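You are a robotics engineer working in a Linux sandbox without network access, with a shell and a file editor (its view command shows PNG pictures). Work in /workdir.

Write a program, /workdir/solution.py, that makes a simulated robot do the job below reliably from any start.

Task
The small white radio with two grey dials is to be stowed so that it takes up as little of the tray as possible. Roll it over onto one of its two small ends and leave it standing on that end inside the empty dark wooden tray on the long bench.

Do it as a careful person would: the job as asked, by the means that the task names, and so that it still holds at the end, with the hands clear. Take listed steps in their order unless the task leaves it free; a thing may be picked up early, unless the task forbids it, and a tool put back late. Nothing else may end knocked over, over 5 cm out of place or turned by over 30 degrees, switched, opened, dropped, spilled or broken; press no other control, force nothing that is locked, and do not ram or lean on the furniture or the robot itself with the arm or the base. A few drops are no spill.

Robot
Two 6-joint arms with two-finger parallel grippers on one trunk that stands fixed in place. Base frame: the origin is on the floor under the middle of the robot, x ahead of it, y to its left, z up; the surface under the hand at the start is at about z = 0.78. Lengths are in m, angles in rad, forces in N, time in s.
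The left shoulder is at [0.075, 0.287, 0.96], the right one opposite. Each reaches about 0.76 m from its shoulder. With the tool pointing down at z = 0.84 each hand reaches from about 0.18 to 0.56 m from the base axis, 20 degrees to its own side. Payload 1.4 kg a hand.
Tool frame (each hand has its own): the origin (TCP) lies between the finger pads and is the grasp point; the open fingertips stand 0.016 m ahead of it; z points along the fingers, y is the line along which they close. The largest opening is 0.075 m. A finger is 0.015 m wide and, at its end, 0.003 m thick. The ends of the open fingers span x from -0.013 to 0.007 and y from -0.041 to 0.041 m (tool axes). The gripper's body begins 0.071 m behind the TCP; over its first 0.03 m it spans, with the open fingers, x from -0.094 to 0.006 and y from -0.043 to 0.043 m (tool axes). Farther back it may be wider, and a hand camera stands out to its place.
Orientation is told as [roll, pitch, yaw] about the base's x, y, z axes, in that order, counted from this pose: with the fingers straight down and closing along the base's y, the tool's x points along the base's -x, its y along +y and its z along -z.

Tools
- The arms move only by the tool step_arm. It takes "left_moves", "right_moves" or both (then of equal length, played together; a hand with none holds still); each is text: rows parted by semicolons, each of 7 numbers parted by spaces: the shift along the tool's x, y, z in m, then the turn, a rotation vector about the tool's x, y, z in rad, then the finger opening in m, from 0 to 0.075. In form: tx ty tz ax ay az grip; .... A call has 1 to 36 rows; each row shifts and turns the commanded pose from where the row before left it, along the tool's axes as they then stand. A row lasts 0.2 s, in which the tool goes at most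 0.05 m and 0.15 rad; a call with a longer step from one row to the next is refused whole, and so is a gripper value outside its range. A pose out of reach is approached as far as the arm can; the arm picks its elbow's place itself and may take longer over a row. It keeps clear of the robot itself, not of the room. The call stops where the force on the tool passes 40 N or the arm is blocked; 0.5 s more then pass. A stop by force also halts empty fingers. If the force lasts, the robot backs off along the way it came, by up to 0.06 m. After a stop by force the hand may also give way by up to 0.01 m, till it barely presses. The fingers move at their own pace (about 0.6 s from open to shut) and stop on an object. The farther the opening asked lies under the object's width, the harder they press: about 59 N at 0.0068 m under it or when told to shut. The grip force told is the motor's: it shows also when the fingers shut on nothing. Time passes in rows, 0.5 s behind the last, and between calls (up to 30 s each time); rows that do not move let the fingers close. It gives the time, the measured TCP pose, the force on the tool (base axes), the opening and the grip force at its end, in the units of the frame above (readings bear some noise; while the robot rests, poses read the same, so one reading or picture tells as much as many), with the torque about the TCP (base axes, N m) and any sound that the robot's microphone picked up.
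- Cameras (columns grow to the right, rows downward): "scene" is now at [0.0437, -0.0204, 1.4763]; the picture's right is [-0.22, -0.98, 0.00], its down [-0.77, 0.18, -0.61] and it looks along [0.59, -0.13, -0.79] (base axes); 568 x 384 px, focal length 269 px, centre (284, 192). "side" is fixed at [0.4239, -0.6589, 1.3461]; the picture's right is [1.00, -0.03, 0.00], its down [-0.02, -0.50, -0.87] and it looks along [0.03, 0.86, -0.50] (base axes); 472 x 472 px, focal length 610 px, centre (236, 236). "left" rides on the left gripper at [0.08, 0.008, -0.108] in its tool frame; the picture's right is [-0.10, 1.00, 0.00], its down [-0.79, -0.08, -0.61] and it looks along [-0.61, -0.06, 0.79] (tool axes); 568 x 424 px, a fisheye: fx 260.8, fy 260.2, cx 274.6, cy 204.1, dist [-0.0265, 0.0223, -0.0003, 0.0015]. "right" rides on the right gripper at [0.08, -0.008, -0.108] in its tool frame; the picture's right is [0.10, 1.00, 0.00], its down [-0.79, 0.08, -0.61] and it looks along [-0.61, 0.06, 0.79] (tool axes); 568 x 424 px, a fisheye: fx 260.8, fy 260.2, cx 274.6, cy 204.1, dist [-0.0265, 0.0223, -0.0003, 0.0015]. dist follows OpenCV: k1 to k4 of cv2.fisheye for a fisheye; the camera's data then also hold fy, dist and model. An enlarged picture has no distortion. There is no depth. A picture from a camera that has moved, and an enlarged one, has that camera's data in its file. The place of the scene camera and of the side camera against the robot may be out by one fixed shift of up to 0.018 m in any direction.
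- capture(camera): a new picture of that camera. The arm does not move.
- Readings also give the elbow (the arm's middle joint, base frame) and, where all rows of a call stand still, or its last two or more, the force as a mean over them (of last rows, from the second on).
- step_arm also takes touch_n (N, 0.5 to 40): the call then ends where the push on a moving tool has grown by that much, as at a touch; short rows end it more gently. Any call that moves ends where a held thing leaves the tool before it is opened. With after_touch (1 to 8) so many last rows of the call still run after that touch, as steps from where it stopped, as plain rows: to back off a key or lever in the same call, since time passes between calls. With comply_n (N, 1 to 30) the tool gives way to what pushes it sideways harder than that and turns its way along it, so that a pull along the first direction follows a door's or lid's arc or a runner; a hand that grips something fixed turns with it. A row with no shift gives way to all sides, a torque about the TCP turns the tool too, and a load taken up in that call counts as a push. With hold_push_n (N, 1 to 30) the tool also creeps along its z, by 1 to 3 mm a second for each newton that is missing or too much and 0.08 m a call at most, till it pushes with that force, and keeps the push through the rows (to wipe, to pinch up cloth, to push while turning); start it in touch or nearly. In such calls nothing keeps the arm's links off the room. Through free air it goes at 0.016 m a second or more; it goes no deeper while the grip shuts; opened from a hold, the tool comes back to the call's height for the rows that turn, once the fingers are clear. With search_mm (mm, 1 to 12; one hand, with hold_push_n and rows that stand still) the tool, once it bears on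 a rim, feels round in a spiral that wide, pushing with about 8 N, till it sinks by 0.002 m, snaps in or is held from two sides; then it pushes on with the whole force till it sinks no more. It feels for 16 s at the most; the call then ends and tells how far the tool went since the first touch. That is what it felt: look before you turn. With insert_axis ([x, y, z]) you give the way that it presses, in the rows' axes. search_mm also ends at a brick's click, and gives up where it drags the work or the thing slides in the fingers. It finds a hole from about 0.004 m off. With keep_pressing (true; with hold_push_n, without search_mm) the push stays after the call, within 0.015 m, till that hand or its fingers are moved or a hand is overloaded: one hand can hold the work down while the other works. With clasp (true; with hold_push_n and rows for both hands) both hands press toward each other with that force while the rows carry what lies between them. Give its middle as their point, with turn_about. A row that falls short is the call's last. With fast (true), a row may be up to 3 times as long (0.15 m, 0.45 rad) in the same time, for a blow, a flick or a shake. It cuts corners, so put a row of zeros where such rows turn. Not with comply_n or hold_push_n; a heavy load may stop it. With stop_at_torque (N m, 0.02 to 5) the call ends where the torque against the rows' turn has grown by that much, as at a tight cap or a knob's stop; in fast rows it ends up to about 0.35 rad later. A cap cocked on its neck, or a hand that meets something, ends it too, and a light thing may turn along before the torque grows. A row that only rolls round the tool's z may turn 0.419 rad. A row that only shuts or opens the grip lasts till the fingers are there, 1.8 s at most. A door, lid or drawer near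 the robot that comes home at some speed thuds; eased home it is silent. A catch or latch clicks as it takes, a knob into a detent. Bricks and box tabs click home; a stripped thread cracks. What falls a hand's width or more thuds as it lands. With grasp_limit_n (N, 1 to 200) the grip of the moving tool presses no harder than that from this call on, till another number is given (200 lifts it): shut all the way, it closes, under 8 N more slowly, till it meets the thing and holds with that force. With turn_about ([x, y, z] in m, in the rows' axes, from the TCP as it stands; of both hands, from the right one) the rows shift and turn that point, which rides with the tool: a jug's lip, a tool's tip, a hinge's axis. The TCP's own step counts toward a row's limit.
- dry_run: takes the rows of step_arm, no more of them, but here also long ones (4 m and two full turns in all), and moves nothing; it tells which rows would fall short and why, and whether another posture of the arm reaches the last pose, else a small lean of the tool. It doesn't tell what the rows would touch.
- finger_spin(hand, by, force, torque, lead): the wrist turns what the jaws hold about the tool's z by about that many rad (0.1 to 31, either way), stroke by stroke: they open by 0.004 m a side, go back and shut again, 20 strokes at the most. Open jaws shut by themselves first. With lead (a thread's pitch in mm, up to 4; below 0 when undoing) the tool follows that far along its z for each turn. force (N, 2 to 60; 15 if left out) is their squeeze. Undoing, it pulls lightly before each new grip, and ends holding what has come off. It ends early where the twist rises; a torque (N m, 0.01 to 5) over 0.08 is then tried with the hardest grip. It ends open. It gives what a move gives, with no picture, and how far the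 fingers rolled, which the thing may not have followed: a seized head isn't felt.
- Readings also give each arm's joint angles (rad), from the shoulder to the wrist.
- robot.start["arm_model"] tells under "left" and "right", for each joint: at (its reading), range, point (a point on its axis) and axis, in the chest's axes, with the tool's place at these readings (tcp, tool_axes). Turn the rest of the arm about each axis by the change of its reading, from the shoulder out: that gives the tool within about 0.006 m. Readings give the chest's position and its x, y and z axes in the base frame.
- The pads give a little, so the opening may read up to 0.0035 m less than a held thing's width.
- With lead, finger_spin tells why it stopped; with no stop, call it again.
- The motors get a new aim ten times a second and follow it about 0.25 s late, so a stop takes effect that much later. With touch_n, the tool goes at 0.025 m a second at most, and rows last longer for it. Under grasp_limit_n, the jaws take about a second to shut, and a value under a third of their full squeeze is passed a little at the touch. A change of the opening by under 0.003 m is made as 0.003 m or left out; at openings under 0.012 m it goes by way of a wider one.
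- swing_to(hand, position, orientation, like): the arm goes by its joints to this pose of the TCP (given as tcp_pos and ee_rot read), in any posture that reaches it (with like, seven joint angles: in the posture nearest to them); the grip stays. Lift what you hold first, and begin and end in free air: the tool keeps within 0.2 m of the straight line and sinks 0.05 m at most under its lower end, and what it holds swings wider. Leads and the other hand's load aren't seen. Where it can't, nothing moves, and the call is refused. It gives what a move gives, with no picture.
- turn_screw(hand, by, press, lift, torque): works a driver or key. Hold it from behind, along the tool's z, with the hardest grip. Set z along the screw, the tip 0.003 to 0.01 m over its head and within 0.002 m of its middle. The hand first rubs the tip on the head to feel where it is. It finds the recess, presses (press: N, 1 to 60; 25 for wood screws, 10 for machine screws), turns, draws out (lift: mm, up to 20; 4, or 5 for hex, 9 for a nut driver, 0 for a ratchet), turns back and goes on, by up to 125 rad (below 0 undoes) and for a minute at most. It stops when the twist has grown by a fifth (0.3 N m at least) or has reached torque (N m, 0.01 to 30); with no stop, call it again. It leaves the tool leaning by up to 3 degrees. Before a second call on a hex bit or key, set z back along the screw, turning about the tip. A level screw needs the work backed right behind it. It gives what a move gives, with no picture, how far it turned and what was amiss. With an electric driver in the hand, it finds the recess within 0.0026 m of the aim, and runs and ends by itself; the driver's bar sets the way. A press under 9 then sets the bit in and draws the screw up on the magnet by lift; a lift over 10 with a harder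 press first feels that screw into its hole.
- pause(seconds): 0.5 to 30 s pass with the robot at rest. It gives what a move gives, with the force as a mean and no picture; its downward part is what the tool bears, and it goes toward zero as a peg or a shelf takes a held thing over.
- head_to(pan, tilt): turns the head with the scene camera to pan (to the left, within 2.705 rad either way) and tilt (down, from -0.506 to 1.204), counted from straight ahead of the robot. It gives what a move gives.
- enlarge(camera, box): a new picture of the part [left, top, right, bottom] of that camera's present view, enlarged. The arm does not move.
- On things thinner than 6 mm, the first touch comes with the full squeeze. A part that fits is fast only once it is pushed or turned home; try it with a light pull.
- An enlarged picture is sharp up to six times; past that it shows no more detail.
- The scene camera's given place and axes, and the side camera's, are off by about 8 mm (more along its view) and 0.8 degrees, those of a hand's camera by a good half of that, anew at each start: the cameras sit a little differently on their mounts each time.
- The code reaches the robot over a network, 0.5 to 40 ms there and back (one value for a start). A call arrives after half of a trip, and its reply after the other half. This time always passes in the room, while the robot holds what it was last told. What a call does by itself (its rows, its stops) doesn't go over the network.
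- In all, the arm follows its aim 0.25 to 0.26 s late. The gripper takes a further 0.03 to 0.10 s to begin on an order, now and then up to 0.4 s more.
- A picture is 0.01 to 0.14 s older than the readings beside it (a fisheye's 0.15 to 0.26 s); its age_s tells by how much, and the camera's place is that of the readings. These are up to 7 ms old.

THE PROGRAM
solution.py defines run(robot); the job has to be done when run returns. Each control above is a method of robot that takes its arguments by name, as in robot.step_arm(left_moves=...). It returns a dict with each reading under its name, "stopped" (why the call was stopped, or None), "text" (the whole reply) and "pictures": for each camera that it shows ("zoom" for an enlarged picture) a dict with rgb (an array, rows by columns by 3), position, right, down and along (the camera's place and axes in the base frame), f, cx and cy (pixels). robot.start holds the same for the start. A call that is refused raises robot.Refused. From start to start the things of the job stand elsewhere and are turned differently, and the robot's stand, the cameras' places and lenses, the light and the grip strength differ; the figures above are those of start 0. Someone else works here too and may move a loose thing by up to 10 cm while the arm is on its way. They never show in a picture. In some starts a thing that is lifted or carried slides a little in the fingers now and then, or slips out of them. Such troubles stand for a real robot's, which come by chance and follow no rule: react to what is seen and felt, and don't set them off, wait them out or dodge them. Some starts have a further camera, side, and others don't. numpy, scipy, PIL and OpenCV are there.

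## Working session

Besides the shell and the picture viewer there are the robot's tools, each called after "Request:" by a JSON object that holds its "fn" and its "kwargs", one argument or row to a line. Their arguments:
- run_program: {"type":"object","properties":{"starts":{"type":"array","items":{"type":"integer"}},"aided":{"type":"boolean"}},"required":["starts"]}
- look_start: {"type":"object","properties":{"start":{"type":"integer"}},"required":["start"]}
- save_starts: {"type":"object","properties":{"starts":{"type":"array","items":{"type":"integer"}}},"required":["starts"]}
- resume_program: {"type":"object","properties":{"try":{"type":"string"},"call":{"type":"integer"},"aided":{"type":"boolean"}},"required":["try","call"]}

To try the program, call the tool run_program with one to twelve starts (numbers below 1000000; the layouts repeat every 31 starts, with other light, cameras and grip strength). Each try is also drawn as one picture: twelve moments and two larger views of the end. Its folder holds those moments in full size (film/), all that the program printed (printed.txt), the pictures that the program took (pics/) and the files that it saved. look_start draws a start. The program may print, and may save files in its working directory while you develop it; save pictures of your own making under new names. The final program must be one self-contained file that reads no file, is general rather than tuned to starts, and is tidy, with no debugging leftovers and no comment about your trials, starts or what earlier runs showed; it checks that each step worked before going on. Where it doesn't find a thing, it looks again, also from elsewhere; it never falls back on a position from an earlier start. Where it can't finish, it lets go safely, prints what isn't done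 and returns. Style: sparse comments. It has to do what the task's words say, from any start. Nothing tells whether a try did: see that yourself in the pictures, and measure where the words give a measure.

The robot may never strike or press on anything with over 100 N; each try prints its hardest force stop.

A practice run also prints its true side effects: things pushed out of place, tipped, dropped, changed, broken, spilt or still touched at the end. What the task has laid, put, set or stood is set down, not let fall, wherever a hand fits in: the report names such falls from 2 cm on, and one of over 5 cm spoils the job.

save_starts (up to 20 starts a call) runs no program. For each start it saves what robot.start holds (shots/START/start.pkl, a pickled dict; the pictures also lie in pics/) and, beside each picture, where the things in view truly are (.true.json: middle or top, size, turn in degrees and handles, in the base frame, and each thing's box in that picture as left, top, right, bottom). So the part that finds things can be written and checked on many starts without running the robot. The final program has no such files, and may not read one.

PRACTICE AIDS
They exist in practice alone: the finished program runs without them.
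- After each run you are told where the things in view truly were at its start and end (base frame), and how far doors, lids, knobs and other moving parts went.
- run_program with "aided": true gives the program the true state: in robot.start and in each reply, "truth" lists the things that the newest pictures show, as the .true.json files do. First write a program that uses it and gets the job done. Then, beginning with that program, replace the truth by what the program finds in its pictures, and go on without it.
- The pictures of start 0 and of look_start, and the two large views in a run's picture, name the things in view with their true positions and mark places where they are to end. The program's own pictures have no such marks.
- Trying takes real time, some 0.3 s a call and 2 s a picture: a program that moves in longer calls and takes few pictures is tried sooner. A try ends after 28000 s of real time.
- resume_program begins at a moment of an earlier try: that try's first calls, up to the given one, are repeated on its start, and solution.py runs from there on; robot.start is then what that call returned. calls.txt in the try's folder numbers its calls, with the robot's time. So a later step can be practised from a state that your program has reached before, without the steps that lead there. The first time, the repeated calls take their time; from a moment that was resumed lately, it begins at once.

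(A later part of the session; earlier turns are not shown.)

Request:
{"fn": "run_program", "kwargs": {
  "starts": [55,56,57,58,59,60,61,62,63,64,65,66]
}}

```text
start 55: the program ran to its end; ended at 74 s after 39 calls; force stops 0; side effects: none; picture: runs/032_start55/film.png
truly, at the start (base frame, m): battery radio middle [0.541, -0.04, 0.815], turned -174.0 degrees; wooden desk tray middle [0.45, 0.15, 0.807], turned 90.0 degrees; battery radio tuning dial middle [0.508, -0.04, 0.858], turned to 0.0 degrees (shut 0.0, open 270.0); battery radio volume dial middle [0.574, -0.034, 0.858], turned to 0.0 degrees (shut 0.0, open 240.0); visitor badge middle [0.51, -0.28, 0.78], turned -87.0 degrees; taxi receipt middle [0.52, 0.38, 0.781], its own corners [[0.48, 0.412, 0.78], [0.475, 0.355, 0.78], [0.56, 0.348, 0.78], [0.565, 0.405, 0.78]], 100% lying open; top bench drawer near the plant middle [0.438, 0.33, 0.64], slid to 0.0 (shut 0.0, open 0.39)
truly, at the end (base frame, m): battery radio middle [0.446, 0.148, 0.859], turned -136.0 degrees; wooden desk tray middle [0.45, 0.15, 0.807], turned 90.0 degrees; postal scale tare key middle [0.502, -0.495, 0.81], slid to -0.0 (shut 0.0, open 0.002); taxi receipt middle [0.52, 0.38, 0.781], its own corners [[0.48, 0.412, 0.78], [0.475, 0.355, 0.78], [0.56, 0.348, 0.78], [0.565, 0.405, 0.78]], 100% lying open; battery radio tuning dial middle [0.415, 0.118, 0.892], turned to 0.0 degrees (shut 0.0, open 270.0); visitor badge middle [0.51, -0.28, 0.78], turned -87.0 degrees; battery radio volume dial middle [0.415, 0.118, 0.826], turned to 0.0 degrees (shut 0.0, open 240.0); postal scale middle [0.58, -0.44, 0.799], turned -90.0 degrees; top bench drawer near the plant middle [0.438, 0.33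, 0.64], slid to 0.0 (shut 0.0, open 0.39)
truly, parts that move: battery radio tuning dial turns from 0 (shut) to 270 (open) degrees: 0 at the start, 0 to 0 on the way, 0 at the end; battery radio volume dial turns from 0 (shut) to 240 (open) degrees: 0 at the start, 0 to 0 on the way, 0 at the end; top bench drawer near the plant slides from 0 (shut) to 390 (open) mm: 0 at the start, 0 to 0 on the way, 0 at the end; postal scale tare key slides from 0 (shut) to 2 (open) mm: -0 at the start, -0 to -0 on the way, -0 at the end; two-hole punch lever turns from 0 (shut) to 50 (open) degrees: -0 at the start, -0 to -0 on the way, -0 at the end; heavy stapler lever turns from 0 (shut) to 50 (open) degrees: -0 at the start, -0 to -0 on the way, -0 at the end; middle bench drawer near the plant slides from 0 (shut) to 390 (open) mm: 0 at the start, 0 to 0 on the way, 0 at the end
Done: the radio stands on its end inside the tray.

start 56: the program ran to its end; ended at 72 s after 40 calls; force stops 0; side effects: none; picture: runs/032_start56/film.png
truly, at the start (base frame, m): battery radio middle [0.506, -0.145, 0.815], turned 32.0 degrees; wooden desk tray middle [0.372, 0.106, 0.807], turned -162.0 degrees; battery radio volume dial middle [0.48, -0.165, 0.858], turned to 0.0 degrees (shut 0.0, open 240.0); battery radio tuning dial middle [0.536, -0.13, 0.858], turned to 0.0 degrees (shut 0.0, open 270.0); taxi receipt middle [0.52, 0.38, 0.781], its own corners [[0.48, 0.412, 0.78], [0.475, 0.356, 0.78], [0.56, 0.348, 0.78], [0.565, 0.405, 0.78]], 100% lying open; visitor badge middle [0.51, -0.28, 0.78], turned -87.0 degrees; top bench drawer near the plant middle [0.438, 0.33, 0.64], slid to 0.0 (shut 0.0, open 0.39)
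truly, at the end (base frame, m): battery radio middle [0.375, 0.104, 0.859], turned -13.0 degrees; wooden desk tray middle [0.372, 0.106, 0.807], turned -162.0 degrees; postal scale tare key middle [0.502, -0.495, 0.81], slid to -0.0 (shut 0.0, open 0.002); battery radio volume dial middle [0.333, 0.114, 0.892], turned to 0.0 degrees (shut 0.0, open 240.0); taxi receipt middle [0.52, 0.38, 0.781], its own corners [[0.48, 0.412, 0.78], [0.475, 0.356, 0.78], [0.56, 0.348, 0.78], [0.565, 0.405, 0.78]], 100% lying open; visitor badge middle [0.51, -0.28, 0.78], turned -87.0 degrees; battery radio tuning dial middle [0.333, 0.114, 0.826], turned to 0.0 degrees (shut 0.0, open 270.0); postal scale middle [0.58, -0.44, 0.799], turned -90.0 degrees; top bench drawer near the plant middle [0.438, 0.33, 0.64], slid to 0.0 (shut 0.0, open 0.39)
truly, parts that move: battery radio volume dial turns from 0 (shut) to 240 (open) degrees: 0 at the start, 0 to 0 on the way, 0 at the end; battery radio tuning dial turns from 0 (shut) to 270 (open) degrees: 0 at the start, 0 to 0 on the way, 0 at the end; top bench drawer near the plant slides from 0 (shut) to 390 (open) mm: 0 at the start, 0 to 0 on the way, 0 at the end; postal scale tare key slides from 0 (shut) to 2 (open) mm: -0 at the start, -0 to -0 on the way, -0 at the end; label printer print key slides from 0 (shut) to 2 (open) mm: -0 at the start, -0 to -0 on the way, -0 at the end
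Done: the radio stands on its end inside the tray.

start 57: the program ran to its end; ended at 74 s after 42 calls; force stops 0; side effects: none; picture: runs/032_start57/film.png
truly, at the start (base frame, m): battery radio middle [0.54, -0.169, 0.815], turned -156.0 degrees; wooden desk tray middle [0.414, 0.156, 0.807], turned 134.0 degrees; battery radio tuning dial middle [0.509, -0.179, 0.858], turned to -0.0 degrees (shut 0.0, open 270.0); battery radio volume dial middle [0.569, -0.153, 0.858], turned to -0.0 degrees (shut 0.0, open 240.0); visitor badge middle [0.56, -0.28, 0.78], turned -87.0 degrees
truly, at the end (base frame, m): battery radio middle [0.39, 0.108, 0.859], turned -155.0 degrees; wooden desk tray middle [0.414, 0.156, 0.807], turned 134.0 degrees; battery radio tuning dial middle [0.347, 0.113, 0.892], turned to 0.0 degrees (shut 0.0, open 270.0); postal scale tare key middle [0.552, -0.495, 0.81], slid to -0.0 (shut 0.0, open 0.002); battery radio volume dial middle [0.347, 0.113, 0.826], turned to 0.0 degrees (shut 0.0, open 240.0); taxi receipt middle [0.57, 0.38, 0.781], its own corners [[0.53, 0.412, 0.78], [0.525, 0.356, 0.78], [0.61, 0.348, 0.78], [0.615, 0.405, 0.78]], 100% lying open; visitor badge middle [0.56, -0.28, 0.78], turned -87.0 degrees; postal scale middle [0.63, -0.44, 0.799], turned -90.0 degrees; top bench drawer near the plant middle [0.488, 0.33, 0.64], slid to 0.0 (shut 0.0, open 0.39)
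truly, parts that move: battery radio tuning dial turns from 0 (shut) to 270 (open) degrees: -0 at the start, -0 to -0 on the way, 0 at the end; battery radio volume dial turns from 0 (shut) to 240 (open) degrees: -0 at the start, -0 to -0 on the way, 0 at the end; top bench drawer near the plant slides from 0 (shut) to 390 (open) mm: 0 at the start, 0 to 0 on the way, 0 at the end; postal scale tare key slides from 0 (shut) to 2 (open) mm: -0 at the start, -0 to -0 on the way, -0 at the end; label printer print key slides from 0 (shut) to 2 (open) mm: -0 at the start, -0 to -0 on the way, -0 at the end
Done: the radio stands on its end inside the tray.

start 58: the program ran to its end; ended at 77 s after 42 calls; force stops 0; side effects: none; picture: runs/032_start58/film.png
truly, at the start (base frame, m): battery radio middle [0.524, -0.108, 0.815], turned 7.0 degrees; wooden desk tray middle [0.346, 0.126, 0.807], turned -161.0 degrees; battery radio volume dial middle [0.492, -0.115, 0.858], turned to 0.0 degrees (shut 0.0, open 240.0); battery radio tuning dial middle [0.557, -0.107, 0.858], turned to 0.0 degrees (shut 0.0, open 270.0); visitor badge middle [0.51, -0.23, 0.78], turned -87.0 degrees; postal scale tare key middle [0.502, -0.445, 0.81], slid to -0.0 (shut 0.0, open 0.002); postal scale middle [0.58, -0.39, 0.799], turned -90.0 degrees
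truly, at the end (base frame, m): battery radio middle [0.353, 0.108, 0.859], turned -87.0 degrees; wooden desk tray middle [0.346, 0.126, 0.807], turned -161.0 degrees; battery radio volume dial middle [0.356, 0.151, 0.892], turned to 0.0 degrees (shut 0.0, open 240.0); postal scale tare key middle [0.502, -0.445, 0.81], slid to -0.0 (shut 0.0, open 0.002); battery radio tuning dial middle [0.356, 0.151, 0.826], turned to 0.0 degrees (shut 0.0, open 270.0); taxi receipt middle [0.52, 0.43, 0.781], its own corners [[0.48, 0.462, 0.78], [0.475, 0.406, 0.78], [0.56, 0.398, 0.78], [0.565, 0.455, 0.78]], 100% lying open; postal scale middle [0.58, -0.39, 0.799], turned -90.0 degrees; visitor badge middle [0.51, -0.23, 0.78], turned -87.0 degrees; top bench drawer near the plant middle [0.438, 0.38, 0.64], slid to 0.0 (shut 0.0, open 0.39)
truly, parts that move: battery radio volume dial turns from 0 (shut) to 240 (open) degrees: 0 at the start, 0 to 0 on the way, 0 at the end; battery radio tuning dial turns from 0 (shut) to 270 (open) degrees: 0 at the start, 0 to 0 on the way, 0 at the end; postal scale tare key slides from 0 (shut) to 2 (open) mm: -0 at the start, -0 to -0 on the way, -0 at the end; top bench drawer near the plant slides from 0 (shut) to 390 (open) mm: 0 at the start, 0 to 0 on the way, 0 at the end; label printer print key slides from 0 (shut) to 2 (open) mm: -0 at the start, -0 to -0 on the way, -0 at the end; label printer lid turns from 0 (shut) to 95 (open) degrees: -0 at the start, -0 to -0 on the way, -0 at the end
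Done: the radio stands on its end inside the tray.

start 59: the program ran to its end; ended at 100 s after 60 calls; force stops 0; side effects: none; picture: runs/032_start59/film.png
truly, at the start (base frame, m): battery radio middle [0.565, -0.212, 0.815], turned -145.0 degrees; wooden desk tray middle [0.395, 0.062, 0.807], turned -13.0 degrees; taxi receipt middle [0.52, 0.33, 0.781], its own corners [[0.48, 0.362, 0.78], [0.475, 0.306, 0.78], [0.56, 0.298, 0.78], [0.565, 0.355, 0.78]], 100% lying open; postal scale tare key middle [0.502, -0.545, 0.81], slid to -0.0 (shut 0.0, open 0.002); top bench drawer near the plant middle [0.438, 0.28, 0.64], slid to 0.0 (shut 0.0, open 0.39); visitor badge middle [0.51, -0.33, 0.78], turned -87.0 degrees; postal scale middle [0.58, -0.49, 0.799], turned -90.0 degrees; battery radio tuning dial middle [0.536, -0.228, 0.858], turned to 0.0 degrees (shut 0.0, open 270.0)
truly, at the end (base frame, m): battery radio middle [0.442, 0.054, 0.859], turned 155.0 degrees; wooden desk tray middle [0.395, 0.062, 0.807], turned -13.0 degrees; postal scale tare key middle [0.502, -0.545, 0.81], slid to -0.0 (shut 0.0, open 0.002); visitor badge middle [0.51, -0.33, 0.78], turned -87.0 degrees; taxi receipt middle [0.52, 0.33, 0.781], its own corners [[0.48, 0.362, 0.78], [0.475, 0.306, 0.78], [0.56, 0.298, 0.78], [0.565, 0.355, 0.78]], 100% lying open; postal scale middle [0.58, -0.49, 0.799], turned -90.0 degrees; battery radio tuning dial middle [0.4, 0.066, 0.892], turned to 0.0 degrees (shut 0.0, open 270.0); battery radio volume dial middle [0.4, 0.066, 0.826], turned to 0.0 degrees (shut 0.0, open 240.0); top bench drawer near the plant middle [0.438, 0.28, 0.64], slid to 0.0 (shut 0.0, open 0.39)
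truly, parts that move: postal scale tare key slides from 0 (shut) to 2 (open) mm: -0 at the start, -0 to -0 on the way, -0 at the end; top bench drawer near the plant slides from 0 (shut) to 390 (open) mm: 0 at the start, 0 to 0 on the way, 0 at the end; battery radio tuning dial turns from 0 (shut) to 270 (open) degrees: 0 at the start, 0 to 0 on the way, 0 at the end; battery radio volume dial turns from 0 (shut) to 240 (open) degrees: 0 at the start, 0 to 0 on the way, 0 at the end; label printer print key slides from 0 (shut) to 2 (open) mm: -0 at the start, -0 to -0 on the way, -0 at the end; plant leaf turns from -40 (shut) to 40 (open) degrees: -0.1 at the start, -0.1 to -0.1 on the way, -0.1 at the end; label printer lid turns from 0 (shut) to 95 (open) degrees: -0 at the start, -0 to -0 on the way, -0 at the end
Setback: the right arm stopped: stopped in row 4 (right hand): the held thing left the tool; the commanded pose is now the measured one.
Done: the radio stands on its end inside the tray.

start 60: the program ran to its end; ended at 73 s after 43 calls; force stops 0; side effects: none; picture: runs/032_start60/film.png
truly, at the start (base frame, m): battery radio middle [0.503, -0.226, 0.815], turned -20.0 degrees; wooden desk tray middle [0.407, 0.109, 0.807], turned 81.0 degrees; battery radio volume dial middle [0.471, -0.217, 0.858], turned to 0.0 degrees (shut 0.0, open 240.0); battery radio tuning dial middle [0.533, -0.24, 0.858], turned to 0.0 degrees (shut 0.0, open 270.0); visitor badge middle [0.51, -0.33, 0.78], turned -87.0 degrees; taxi receipt middle [0.52, 0.33, 0.781], its own corners [[0.48, 0.362, 0.78], [0.475, 0.305, 0.78], [0.56, 0.298, 0.78], [0.565, 0.355, 0.78]], 100% lying open; top bench drawer near the plant middle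 [0.438, 0.28, 0.64], slid to 0.0 (shut 0.0, open 0.39); postal scale tare key middle [0.502, -0.545, 0.81], slid to -0.0 (shut 0.0, open 0.002); postal scale middle [0.58, -0.49, 0.799], turned -90.0 degrees
truly, at the end (base frame, m): battery radio middle [0.453, 0.085, 0.859], turned -20.0 degrees; wooden desk tray middle [0.407, 0.109, 0.807], turned 81.0 degrees; postal scale tare key middle [0.502, -0.545, 0.81], slid to -0.0 (shut 0.0, open 0.002); visitor badge middle [0.51, -0.33, 0.78], turned -87.0 degrees; taxi receipt middle [0.52, 0.33, 0.781], its own corners [[0.48, 0.362, 0.78], [0.475, 0.305, 0.78], [0.56, 0.298, 0.78], [0.565, 0.355, 0.78]], 100% lying open; battery radio volume dial middle [0.414, 0.104, 0.892], turned to 0.2 degrees (shut 0.0, open 240.0); postal scale middle [0.58, -0.49, 0.799], turned -90.0 degrees; battery radio tuning dial middle [0.414, 0.104, 0.826], turned to 0.0 degrees (shut 0.0, open 270.0); plant leaf middle [0.2, 0.831, 0.917], turned to -0.1 degrees (shut -40.0, open 40.0); top bench drawer near the plant middle [0.438, 0.28, 0.64], slid to 0.0 (shut 0.0, open 0.39)
truly, parts that move: battery radio volume dial turns from 0 (shut) to 240 (open) degrees: 0 at the start, 0 to 0.2 on the way, 0.2 at the end; battery radio tuning dial turns from 0 (shut) to 270 (open) degrees: 0 at the start, 0 to 0 on the way, 0 at the end; top bench drawer near the plant slides from 0 (shut) to 390 (open) mm: 0 at the start, 0 to 0 on the way, 0 at the end; postal scale tare key slides from 0 (shut) to 2 (open) mm: -0 at the start, -0 to -0 on the way, -0 at the end; plant leaf turns from -40 (shut) to 40 (open) degrees: -0.1 at the start, -0.1 to -0.1 on the way, -0.1 at the end; label printer print key slides from 0 (shut) to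 2 (open) mm: -0 at the start, -0 to -0 on the way, -0 at the end; label printer lid turns from 0 (shut) to 95 (open) degrees: -0 at the start, -0 to -0 on the way, -0 at the end; heavy stapler lever turns from 0 (shut) to 50 (open) degrees: -0 at the start, -0 to -0 on the way, -0 at the end
Done: the radio stands on its end inside the tray.

start 61: the program ran to its end; ended at 79 s after 42 calls; force stops 0; side effects: none; picture: runs/032_start61/film.png
truly, at the start (base frame, m): battery radio middle [0.542, 0.005, 0.815], turned -94.0 degrees; wooden desk tray middle [0.327, 0.135, 0.807], turned 179.0 degrees; battery radio volume dial middle [0.541, 0.038, 0.858], turned to -0.0 degrees (shut 0.0, open 240.0); battery radio tuning dial middle [0.537, -0.028, 0.858], turned to -0.0 degrees (shut 0.0, open 270.0); taxi receipt middle [0.52, 0.38, 0.781], its own corners [[0.48, 0.412, 0.78], [0.475, 0.355, 0.78], [0.56, 0.348, 0.78], [0.565, 0.405, 0.78]], 100% lying open; visitor badge middle [0.51, -0.28, 0.78], turned -87.0 degrees; top bench drawer near the plant middle [0.438, 0.33, 0.64], slid to 0.0 (shut 0.0, open 0.39)
truly, at the end (base frame, m): battery radio middle [0.33, 0.113, 0.859], turned -103.0 degrees; wooden desk tray middle [0.327, 0.135, 0.807], turned 179.0 degrees; battery radio volume dial middle [0.34, 0.156, 0.892], turned to 0.0 degrees (shut 0.0, open 240.0); postal scale tare key middle [0.502, -0.495, 0.81], slid to -0.0 (shut 0.0, open 0.002); battery radio tuning dial middle [0.34, 0.156, 0.826], turned to 0.0 degrees (shut 0.0, open 270.0); taxi receipt middle [0.52, 0.38, 0.781], its own corners [[0.48, 0.412, 0.78], [0.475, 0.355, 0.78], [0.56, 0.348, 0.78], [0.565, 0.405, 0.78]], 100% lying open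; visitor badge middle [0.51, -0.28, 0.78], turned -87.0 degrees; postal scale middle [0.58, -0.44, 0.799], turned -90.0 degrees; top bench drawer near the plant middle [0.438, 0.33, 0.64], slid to 0.0 (shut 0.0, open 0.39)
truly, parts that move: battery radio volume dial turns from 0 (shut) to 240 (open) degrees: -0 at the start, -0 to -0 on the way, 0 at the end; battery radio tuning dial turns from 0 (shut) to 270 (open) degrees: -0 at the start, -0 to -0 on the way, 0 at the end; top bench drawer near the plant slides from 0 (shut) to 390 (open) mm: 0 at the start, 0 to 0 on the way, 0 at the end; postal scale tare key slides from 0 (shut) to 2 (open) mm: -0 at the start, -0 to -0 on the way, -0 at the end; heavy stapler lever turns from 0 (shut) to 50 (open) degrees: -0 at the start, -0 to -0 on the way, -0 at the end; two-hole punch lever turns from 0 (shut) to 50 (open) degrees: -0 at the start, -0 to -0 on the way, -0 at the end
Done: the radio stands on its end inside the tray.

start 62: the program ran to its end; ended at 106 s after 57 calls; force stops 0; side effects: none; picture: runs/032_start62/film.png
truly, at the start (base frame, m): battery radio middle [0.58, -0.125, 0.815], turned -53.0 degrees; wooden desk tray middle [0.45, 0.1, 0.807], turned 90.0 degrees; battery radio volume dial middle [0.558, -0.1, 0.858], turned to -0.0 degrees (shut 0.0, open 240.0); battery radio tuning dial middle [0.598, -0.153, 0.858], turned to -0.0 degrees (shut 0.0, open 270.0); visitor badge middle [0.51, -0.33, 0.78], turned -87.0 degrees; taxi receipt middle [0.52, 0.33, 0.781], its own corners [[0.48, 0.362, 0.78], [0.475, 0.306, 0.78], [0.56, 0.298, 0.78], [0.565, 0.355, 0.78]], 100% lying open
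truly, at the end (base frame, m): battery radio middle [0.47, 0.05, 0.859], turned 27.0 degrees; wooden desk tray middle [0.45, 0.1, 0.807], turned 90.0 degrees; postal scale tare key middle [0.502, -0.545, 0.81], slid to -0.0 (shut 0.0, open 0.002); visitor badge middle [0.51, -0.33, 0.78], turned -87.0 degrees; taxi receipt middle [0.52, 0.33, 0.781], its own corners [[0.48, 0.362, 0.78], [0.475, 0.306, 0.78], [0.56, 0.298, 0.78], [0.565, 0.355, 0.78]], 100% lying open; postal scale middle [0.58, -0.49, 0.799], turned -90.0 degrees; plant leaf middle [0.2, 0.831, 0.917], turned to -0.1 degrees (shut -40.0, open 40.0); battery radio volume dial middle [0.43, 0.068, 0.892], turned to 0.0 degrees (shut 0.0, open 240.0); top bench drawer near the plant middle [0.438, 0.28, 0.64], slid to 0.0 (shut 0.0, open 0.39); battery radio tuning dial middle [0.43, 0.068, 0.826], turned to 0.0 degrees (shut 0.0, open 270.0)
truly, parts that move: battery radio volume dial turns from 0 (shut) to 240 (open) degrees: -0 at the start, -0 to -0 on the way, 0 at the end; battery radio tuning dial turns from 0 (shut) to 270 (open) degrees: -0 at the start, -0 to -0 on the way, 0 at the end; plant leaf turns from -40 (shut) to 40 (open) degrees: -0.1 at the start, -0.1 to -0.1 on the way, -0.1 at the end; top bench drawer near the plant slides from 0 (shut) to 390 (open) mm: 0 at the start, 0 to 0 on the way, 0 at the end; postal scale tare key slides from 0 (shut) to 2 (open) mm: -0 at the start, -0 to -0 on the way, -0 at the end; two-hole punch lever turns from 0 (shut) to 50 (open) degrees: -0 at the start, -0 to -0 on the way, -0 at the end; label printer print key slides from 0 (shut) to 2 (open) mm: -0 at the start, -0 to -0 on the way, -0 at the end; label printer lid turns from 0 (shut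) to 95 (open) degrees: -0 at the start, -0 to -0 on the way, -0 at the end
Setback: the radio is no longer where it was.
Done: the radio stands on its end inside the tray.

start 63: the program ran to its end; ended at 128 s after 76 calls; force stops 0; side effects: none; picture: runs/032_start63/film.png
truly, at the start (base frame, m): battery radio middle [0.539, -0.068, 0.815], turned 54.0 degrees; wooden desk tray middle [0.436, 0.173, 0.807], turned -2.0 degrees; battery radio volume dial middle [0.522, -0.097, 0.858], turned to 0.0 degrees (shut 0.0, open 240.0); battery radio tuning dial middle [0.561, -0.043, 0.858], turned to 0.0 degrees (shut 0.0, open 270.0); visitor badge middle [0.51, -0.28, 0.78], turned -87.0 degrees
truly, at the end (base frame, m): battery radio middle [0.381, 0.125, 0.859], turned 11.0 degrees; wooden desk tray middle [0.436, 0.173, 0.807], turned -2.0 degrees; postal scale tare key middle [0.502, -0.495, 0.81], slid to -0.0 (shut 0.0, open 0.002); battery radio volume dial middle [0.338, 0.135, 0.892], turned to 0.0 degrees (shut 0.0, open 240.0); taxi receipt middle [0.52, 0.38, 0.781], its own corners [[0.48, 0.412, 0.78], [0.475, 0.355, 0.78], [0.56, 0.348, 0.78], [0.565, 0.405, 0.78]], 100% lying open; battery radio tuning dial middle [0.338, 0.135, 0.826], turned to 0.1 degrees (shut 0.0, open 270.0); visitor badge middle [0.51, -0.28, 0.78], turned -87.0 degrees; postal scale middle [0.58, -0.44, 0.799], turned -90.0 degrees; top bench drawer near the plant middle [0.438, 0.33, 0.64], slid to 0.0 (shut 0.0, open 0.39)
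truly, parts that move: battery radio volume dial turns from 0 (shut) to 240 (open) degrees: 0 at the start, 0 to 0 on the way, 0 at the end; battery radio tuning dial turns from 0 (shut) to 270 (open) degrees: 0 at the start, 0 to 0.1 on the way, 0.1 at the end; top bench drawer near the plant slides from 0 (shut) to 390 (open) mm: 0 at the start, 0 to 0 on the way, 0 at the end; postal scale tare key slides from 0 (shut) to 2 (open) mm: -0 at the start, -0 to -0 on the way, -0 at the end; label printer print key slides from 0 (shut) to 2 (open) mm: -0 at the start, -0 to -0 on the way, -0 at the end; label printer lid turns from 0 (shut) to 95 (open) degrees: -0 at the start, -0 to -0 on the way, -0 at the end; two-hole punch lever turns from 0 (shut) to 50 (open) degrees: -0 at the start, -0 to -0 on the way, -0 at the end
Setback: the radio is no longer where it was.
Setback: the right arm stopped: stopped in row 9 (right hand): the held thing left the tool; the commanded pose is now the measured one.
Done: the radio stands on its end inside the tray.

start 64: the program ran to its end; ended at 77 s after 41 calls; force stops 0; side effects: none; picture: runs/032_start64/film.png
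truly, at the start (base frame, m): battery radio middle [0.494, -0.135, 0.815], turned 102.0 degrees; wooden desk tray middle [0.311, 0.118, 0.807], turned -87.0 degrees; battery radio tuning dial middle [0.49, -0.102, 0.858], turned to 0.0 degrees (shut 0.0, open 270.0); battery radio volume dial middle [0.504, -0.166, 0.858], turned to 0.0 degrees (shut 0.0, open 240.0); visitor badge middle [0.51, -0.28, 0.78], turned -87.0 degrees; postal scale tare key middle [0.502, -0.495, 0.81], slid to -0.0 (shut 0.0, open 0.002)
truly, at the end (base frame, m): battery radio middle [0.358, 0.123, 0.859], turned -21.0 degrees; wooden desk tray middle [0.311, 0.118, 0.807], turned -87.0 degrees; postal scale tare key middle [0.502, -0.495, 0.81], slid to -0.0 (shut 0.0, open 0.002); battery radio volume dial middle [0.316, 0.133, 0.892], turned to 0.0 degrees (shut 0.0, open 240.0); taxi receipt middle [0.52, 0.38, 0.781], its own corners [[0.48, 0.412, 0.78], [0.475, 0.356, 0.78], [0.56, 0.348, 0.78], [0.565, 0.405, 0.78]], 100% lying open; battery radio tuning dial middle [0.316, 0.133, 0.826], turned to 0.0 degrees (shut 0.0, open 270.0); visitor badge middle [0.51, -0.28, 0.78], turned -87.0 degrees; postal scale middle [0.58, -0.44, 0.799], turned -90.0 degrees; top bench drawer near the plant middle [0.438, 0.33, 0.64], slid to 0.0 (shut 0.0, open 0.39)
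truly, parts that move: battery radio tuning dial turns from 0 (shut) to 270 (open) degrees: 0 at the start, 0 to 0 on the way, 0 at the end; battery radio volume dial turns from 0 (shut) to 240 (open) degrees: 0 at the start, 0 to 0 on the way, 0 at the end; postal scale tare key slides from 0 (shut) to 2 (open) mm: -0 at the start, -0 to -0 on the way, -0 at the end; top bench drawer near the plant slides from 0 (shut) to 390 (open) mm: 0 at the start, 0 to 0 on the way, 0 at the end; label printer print key slides from 0 (shut) to 2 (open) mm: -0 at the start, -0 to -0 on the way, -0 at the end; label printer lid turns from 0 (shut) to 95 (open) degrees: -0 at the start, -0 to -0 on the way, -0 at the end
Done: the radio stands on its end inside the tray.

start 65: the program ran to its end; ended at 109 s after 56 calls; force stops 0; side effects: none; picture: runs/032_start65/film.png
truly, at the start (base frame, m): battery radio middle [0.58, -0.039, 0.815], turned 176.0 degrees; wooden desk tray middle [0.45, 0.15, 0.807], turned 90.0 degrees; battery radio tuning dial middle [0.547, -0.033, 0.858], turned to 0.0 degrees (shut 0.0, open 270.0); battery radio volume dial middle [0.613, -0.039, 0.858], turned to 0.0 degrees (shut 0.0, open 240.0); visitor badge middle [0.51, -0.28, 0.78], turned -87.0 degrees; taxi receipt middle [0.52, 0.38, 0.781], its own corners [[0.48, 0.412, 0.78], [0.475, 0.355, 0.78], [0.56, 0.348, 0.78], [0.565, 0.405, 0.78]], 100% lying open; top bench drawer near the plant middle [0.438, 0.33, 0.64], slid to 0.0 (shut 0.0, open 0.39)
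truly, at the end (base frame, m): battery radio middle [0.478, 0.178, 0.859], turned -138.0 degrees; wooden desk tray middle [0.45, 0.15, 0.807], turned 90.0 degrees; postal scale tare key middle [0.502, -0.495, 0.81], slid to -0.0 (shut 0.0, open 0.002); taxi receipt middle [0.52, 0.38, 0.781], its own corners [[0.48, 0.412, 0.78], [0.475, 0.355, 0.78], [0.56, 0.348, 0.78], [0.565, 0.405, 0.78]], 100% lying open; battery radio tuning dial middle [0.447, 0.147, 0.892], turned to 0.0 degrees (shut 0.0, open 270.0); visitor badge middle [0.51, -0.28, 0.78], turned -87.0 degrees; battery radio volume dial middle [0.447, 0.147, 0.826], turned to 0.0 degrees (shut 0.0, open 240.0); postal scale middle [0.58, -0.44, 0.799], turned -90.0 degrees; top bench drawer near the plant middle [0.438, 0.33, 0.64], slid to 0.0 (shut 0.0, open 0.39)
truly, parts that move: battery radio tuning dial turns from 0 (shut) to 270 (open) degrees: 0 at the start, 0 to 0 on the way, 0 at the end; battery radio volume dial turns from 0 (shut) to 240 (open) degrees: 0 at the start, 0 to 0 on the way, 0 at the end; top bench drawer near the plant slides from 0 (shut) to 390 (open) mm: 0 at the start, 0 to 0 on the way, 0 at the end; postal scale tare key slides from 0 (shut) to 2 (open) mm: -0 at the start, -0 to -0 on the way, -0 at the end; two-hole punch lever turns from 0 (shut) to 50 (open) degrees: -0 at the start, -0 to -0 on the way, -0 at the end; label printer print key slides from 0 (shut) to 2 (open) mm: -0 at the start, -0 to -0 on the way, -0 at the end; heavy stapler lever turns from 0 (shut) to 50 (open) degrees: -0 at the start, -0 to -0 on the way, -0 at the end; middle bench drawer near the plant slides from 0 (shut) to 390 (open) mm: 0 at the start, 0 to 0 on the way, 0 at the end
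Setback: the radio is no longer where it was.
Done: the radio stands on its end inside the tray.

start 66: the program ran to its end; ended at 78 s after 41 calls; force stops 0; side effects: none; picture: runs/032_start66/film.png
truly, at the start (base frame, m): battery radio middle [0.625, -0.059, 0.815], turned -162.0 degrees; wooden desk tray middle [0.475, 0.178, 0.807], turned 94.0 degrees; battery radio tuning dial middle [0.593, -0.066, 0.858], turned to -0.0 degrees (shut 0.0, open 270.0); visitor badge middle [0.56, -0.23, 0.78], turned -87.0 degrees; battery radio volume dial middle [0.656, -0.046, 0.858], turned to -0.0 degrees (shut 0.0, open 240.0)
truly, at the end (base frame, m): battery radio middle [0.429, 0.124, 0.859], turned -155.0 degrees; wooden desk tray middle [0.475, 0.178, 0.807], turned 94.0 degrees; battery radio tuning dial middle [0.386, 0.128, 0.892], turned to 0.0 degrees (shut 0.0, open 270.0); postal scale tare key middle [0.552, -0.445, 0.81], slid to -0.0 (shut 0.0, open 0.002); battery radio volume dial middle [0.386, 0.128, 0.826], turned to 0.0 degrees (shut 0.0, open 240.0); taxi receipt middle [0.57, 0.43, 0.781], its own corners [[0.53, 0.462, 0.78], [0.525, 0.406, 0.78], [0.61, 0.398, 0.78], [0.615, 0.455, 0.78]], 100% lying open; visitor badge middle [0.56, -0.23, 0.78], turned -87.0 degrees; postal scale middle [0.63, -0.39, 0.799], turned -90.0 degrees; top bench drawer near the plant middle [0.488, 0.38, 0.64], slid to 0.0 (shut 0.0, open 0.39)
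truly, parts that move: battery radio tuning dial turns from 0 (shut) to 270 (open) degrees: -0 at the start, -0 to -0 on the way, 0 at the end; battery radio volume dial turns from 0 (shut) to 240 (open) degrees: -0 at the start, -0 to -0 on the way, 0 at the end; top bench drawer near the plant slides from 0 (shut) to 390 (open) mm: 0 at the start, 0 to 0 on the way, 0 at the end; postal scale tare key slides from 0 (shut) to 2 (open) mm: -0 at the start, -0 to -0 on the way, -0 at the end; label printer print key slides from 0 (shut) to 2 (open) mm: -0 at the start, -0 to -0 on the way, -0 at the end; label printer lid turns from 0 (shut) to 95 (open) degrees: -0 at the start, -0 to -0 on the way, -0 at the end; two-hole punch lever turns from 0 (shut) to 50 (open) degrees: -0 at the start, -0 to -0 on the way, -0 at the end
Done: the radio stands on its end inside the tray.
```

View /workdir/runs/032_start63/film.png

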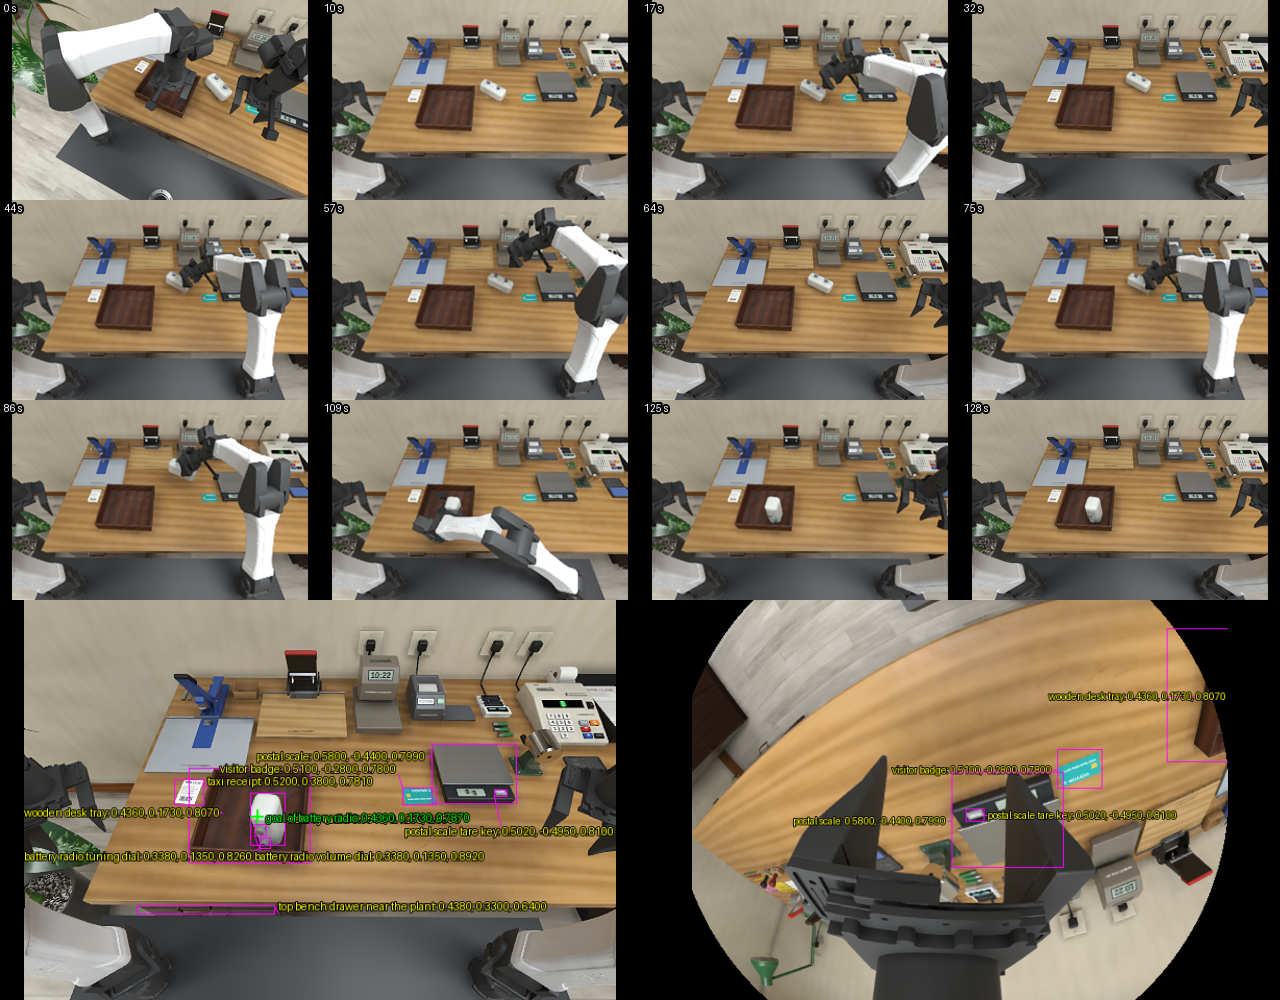

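View /workdir/runs/032_start60/film.png

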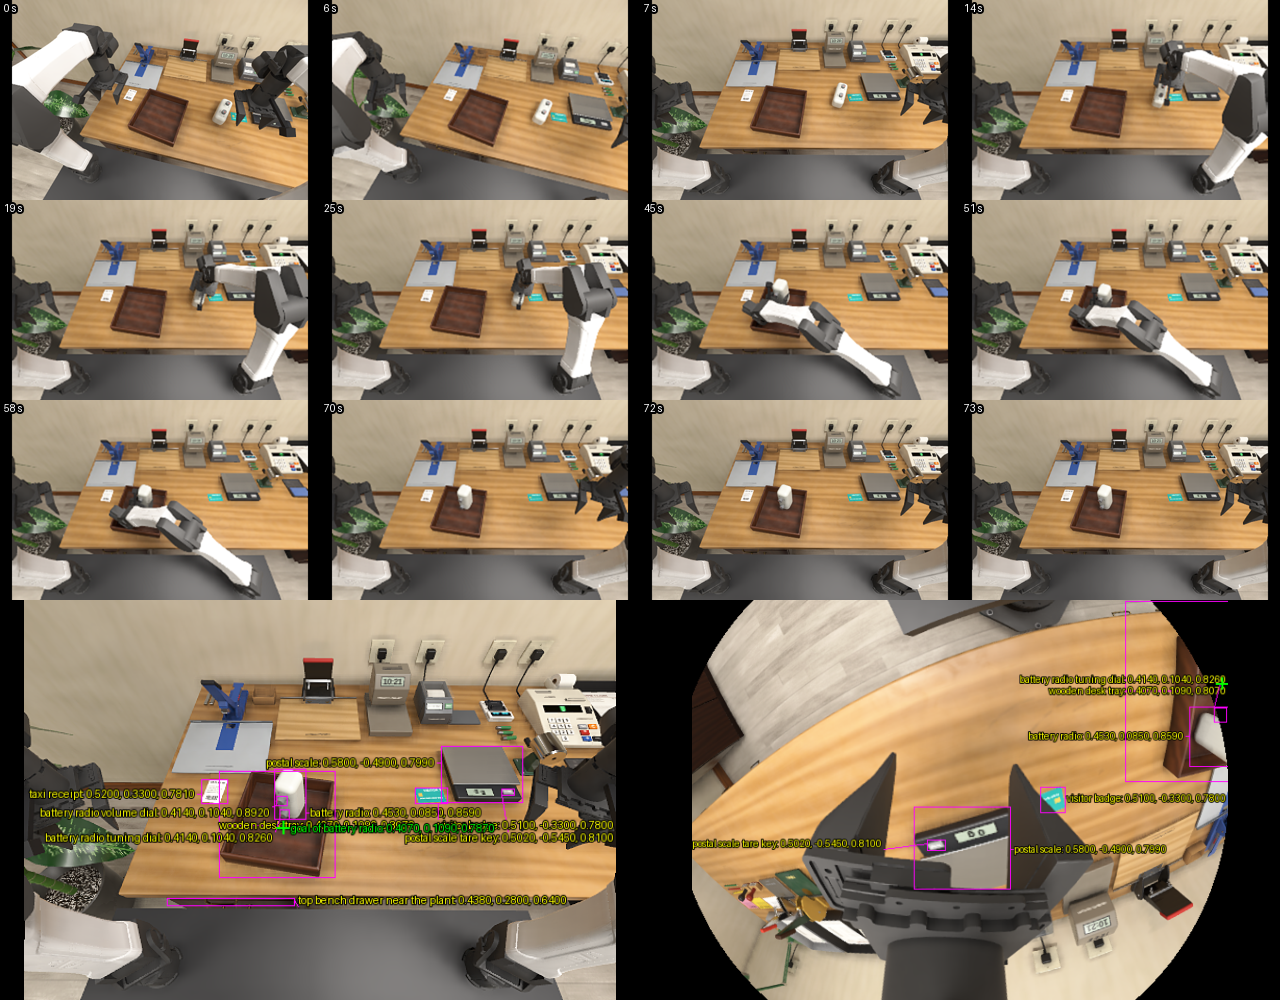

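```bash
cd /workdir/runs; ls 032_start60 032_start60/pics 032_start60/film; cat 032_start60/calls.txt | cut -c1-160; grep -h "dial turns" -r 0[23]*/ 2>/dev/null | head -3
```

```text
032_start60:
calls.txt
film
film.png
pics
printed.txt
solution.py

032_start60/film:
00_0s.png
01_6s.png
02_7s.png
03_14s.png
04_19s.png
05_25s.png
06_45s.png
07_51s.png
08_58s.png
09_70s.png
10_72s.png
11_73s.png

032_start60/pics:
000_left.json
000_left.png
000_right.json
000_right.png
000_scene.json
000_scene.png
000_side.json
000_side.png
005_scene.json
005_scene.png
006_zoom.json
006_zoom.png
010_right.json
010_right.png
012_right.json
012_right.png
015_right.json
015_right.png
019_right.json
019_right.png
026_right.json
026_right.png
031_right.json
031_right.png
035_right.json
035_right.png
042_right.json
042_right.png
051_scene.json
051_scene.png
052_zoom.json
052_zoom.png
1 2.4 s step_arm
2 5.6 s step_arm
3 6.8 s head_to
4 6.8 s capture
5 7.5 s enlarge
6 14.0 s step_arm
7 16.0 s pause
8 16.1 s capture
9 17.6 s step_arm
10 17.6 s capture
11 19.2 s step_arm
12 19.3 s capture
13 21.8 s step_arm
14 22.6 s step_arm
15 23.4 s step_arm
16 23.4 s capture
17 25.2 s step_arm
18 26.3 s step_arm
19 28.7 s step_arm
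20 29.4 s step_arm
21 30.1 s step_arm
22 30.2 s capture
23 31.3 s step_arm
24 34.2 s step_arm
25 36.2 s pause
26 36.3 s capture
27 44.6 s step_arm
28 46.6 s pause
29 46.6 s capture
30 49.3 s step_arm
31 51.2 s step_arm
32 53.2 s step_arm
33 53.9 s step_arm
34 54.6 s step_arm
35 54.6 s capture
36 57.6 s step_arm
37 61.3 s step_arm
38 62.2 s step_arm
39 70.0 s step_arm
40 70.9 s step_arm
41 72.0 s head_to
42 72.0 s capture
43 72.7 s enlarge
```

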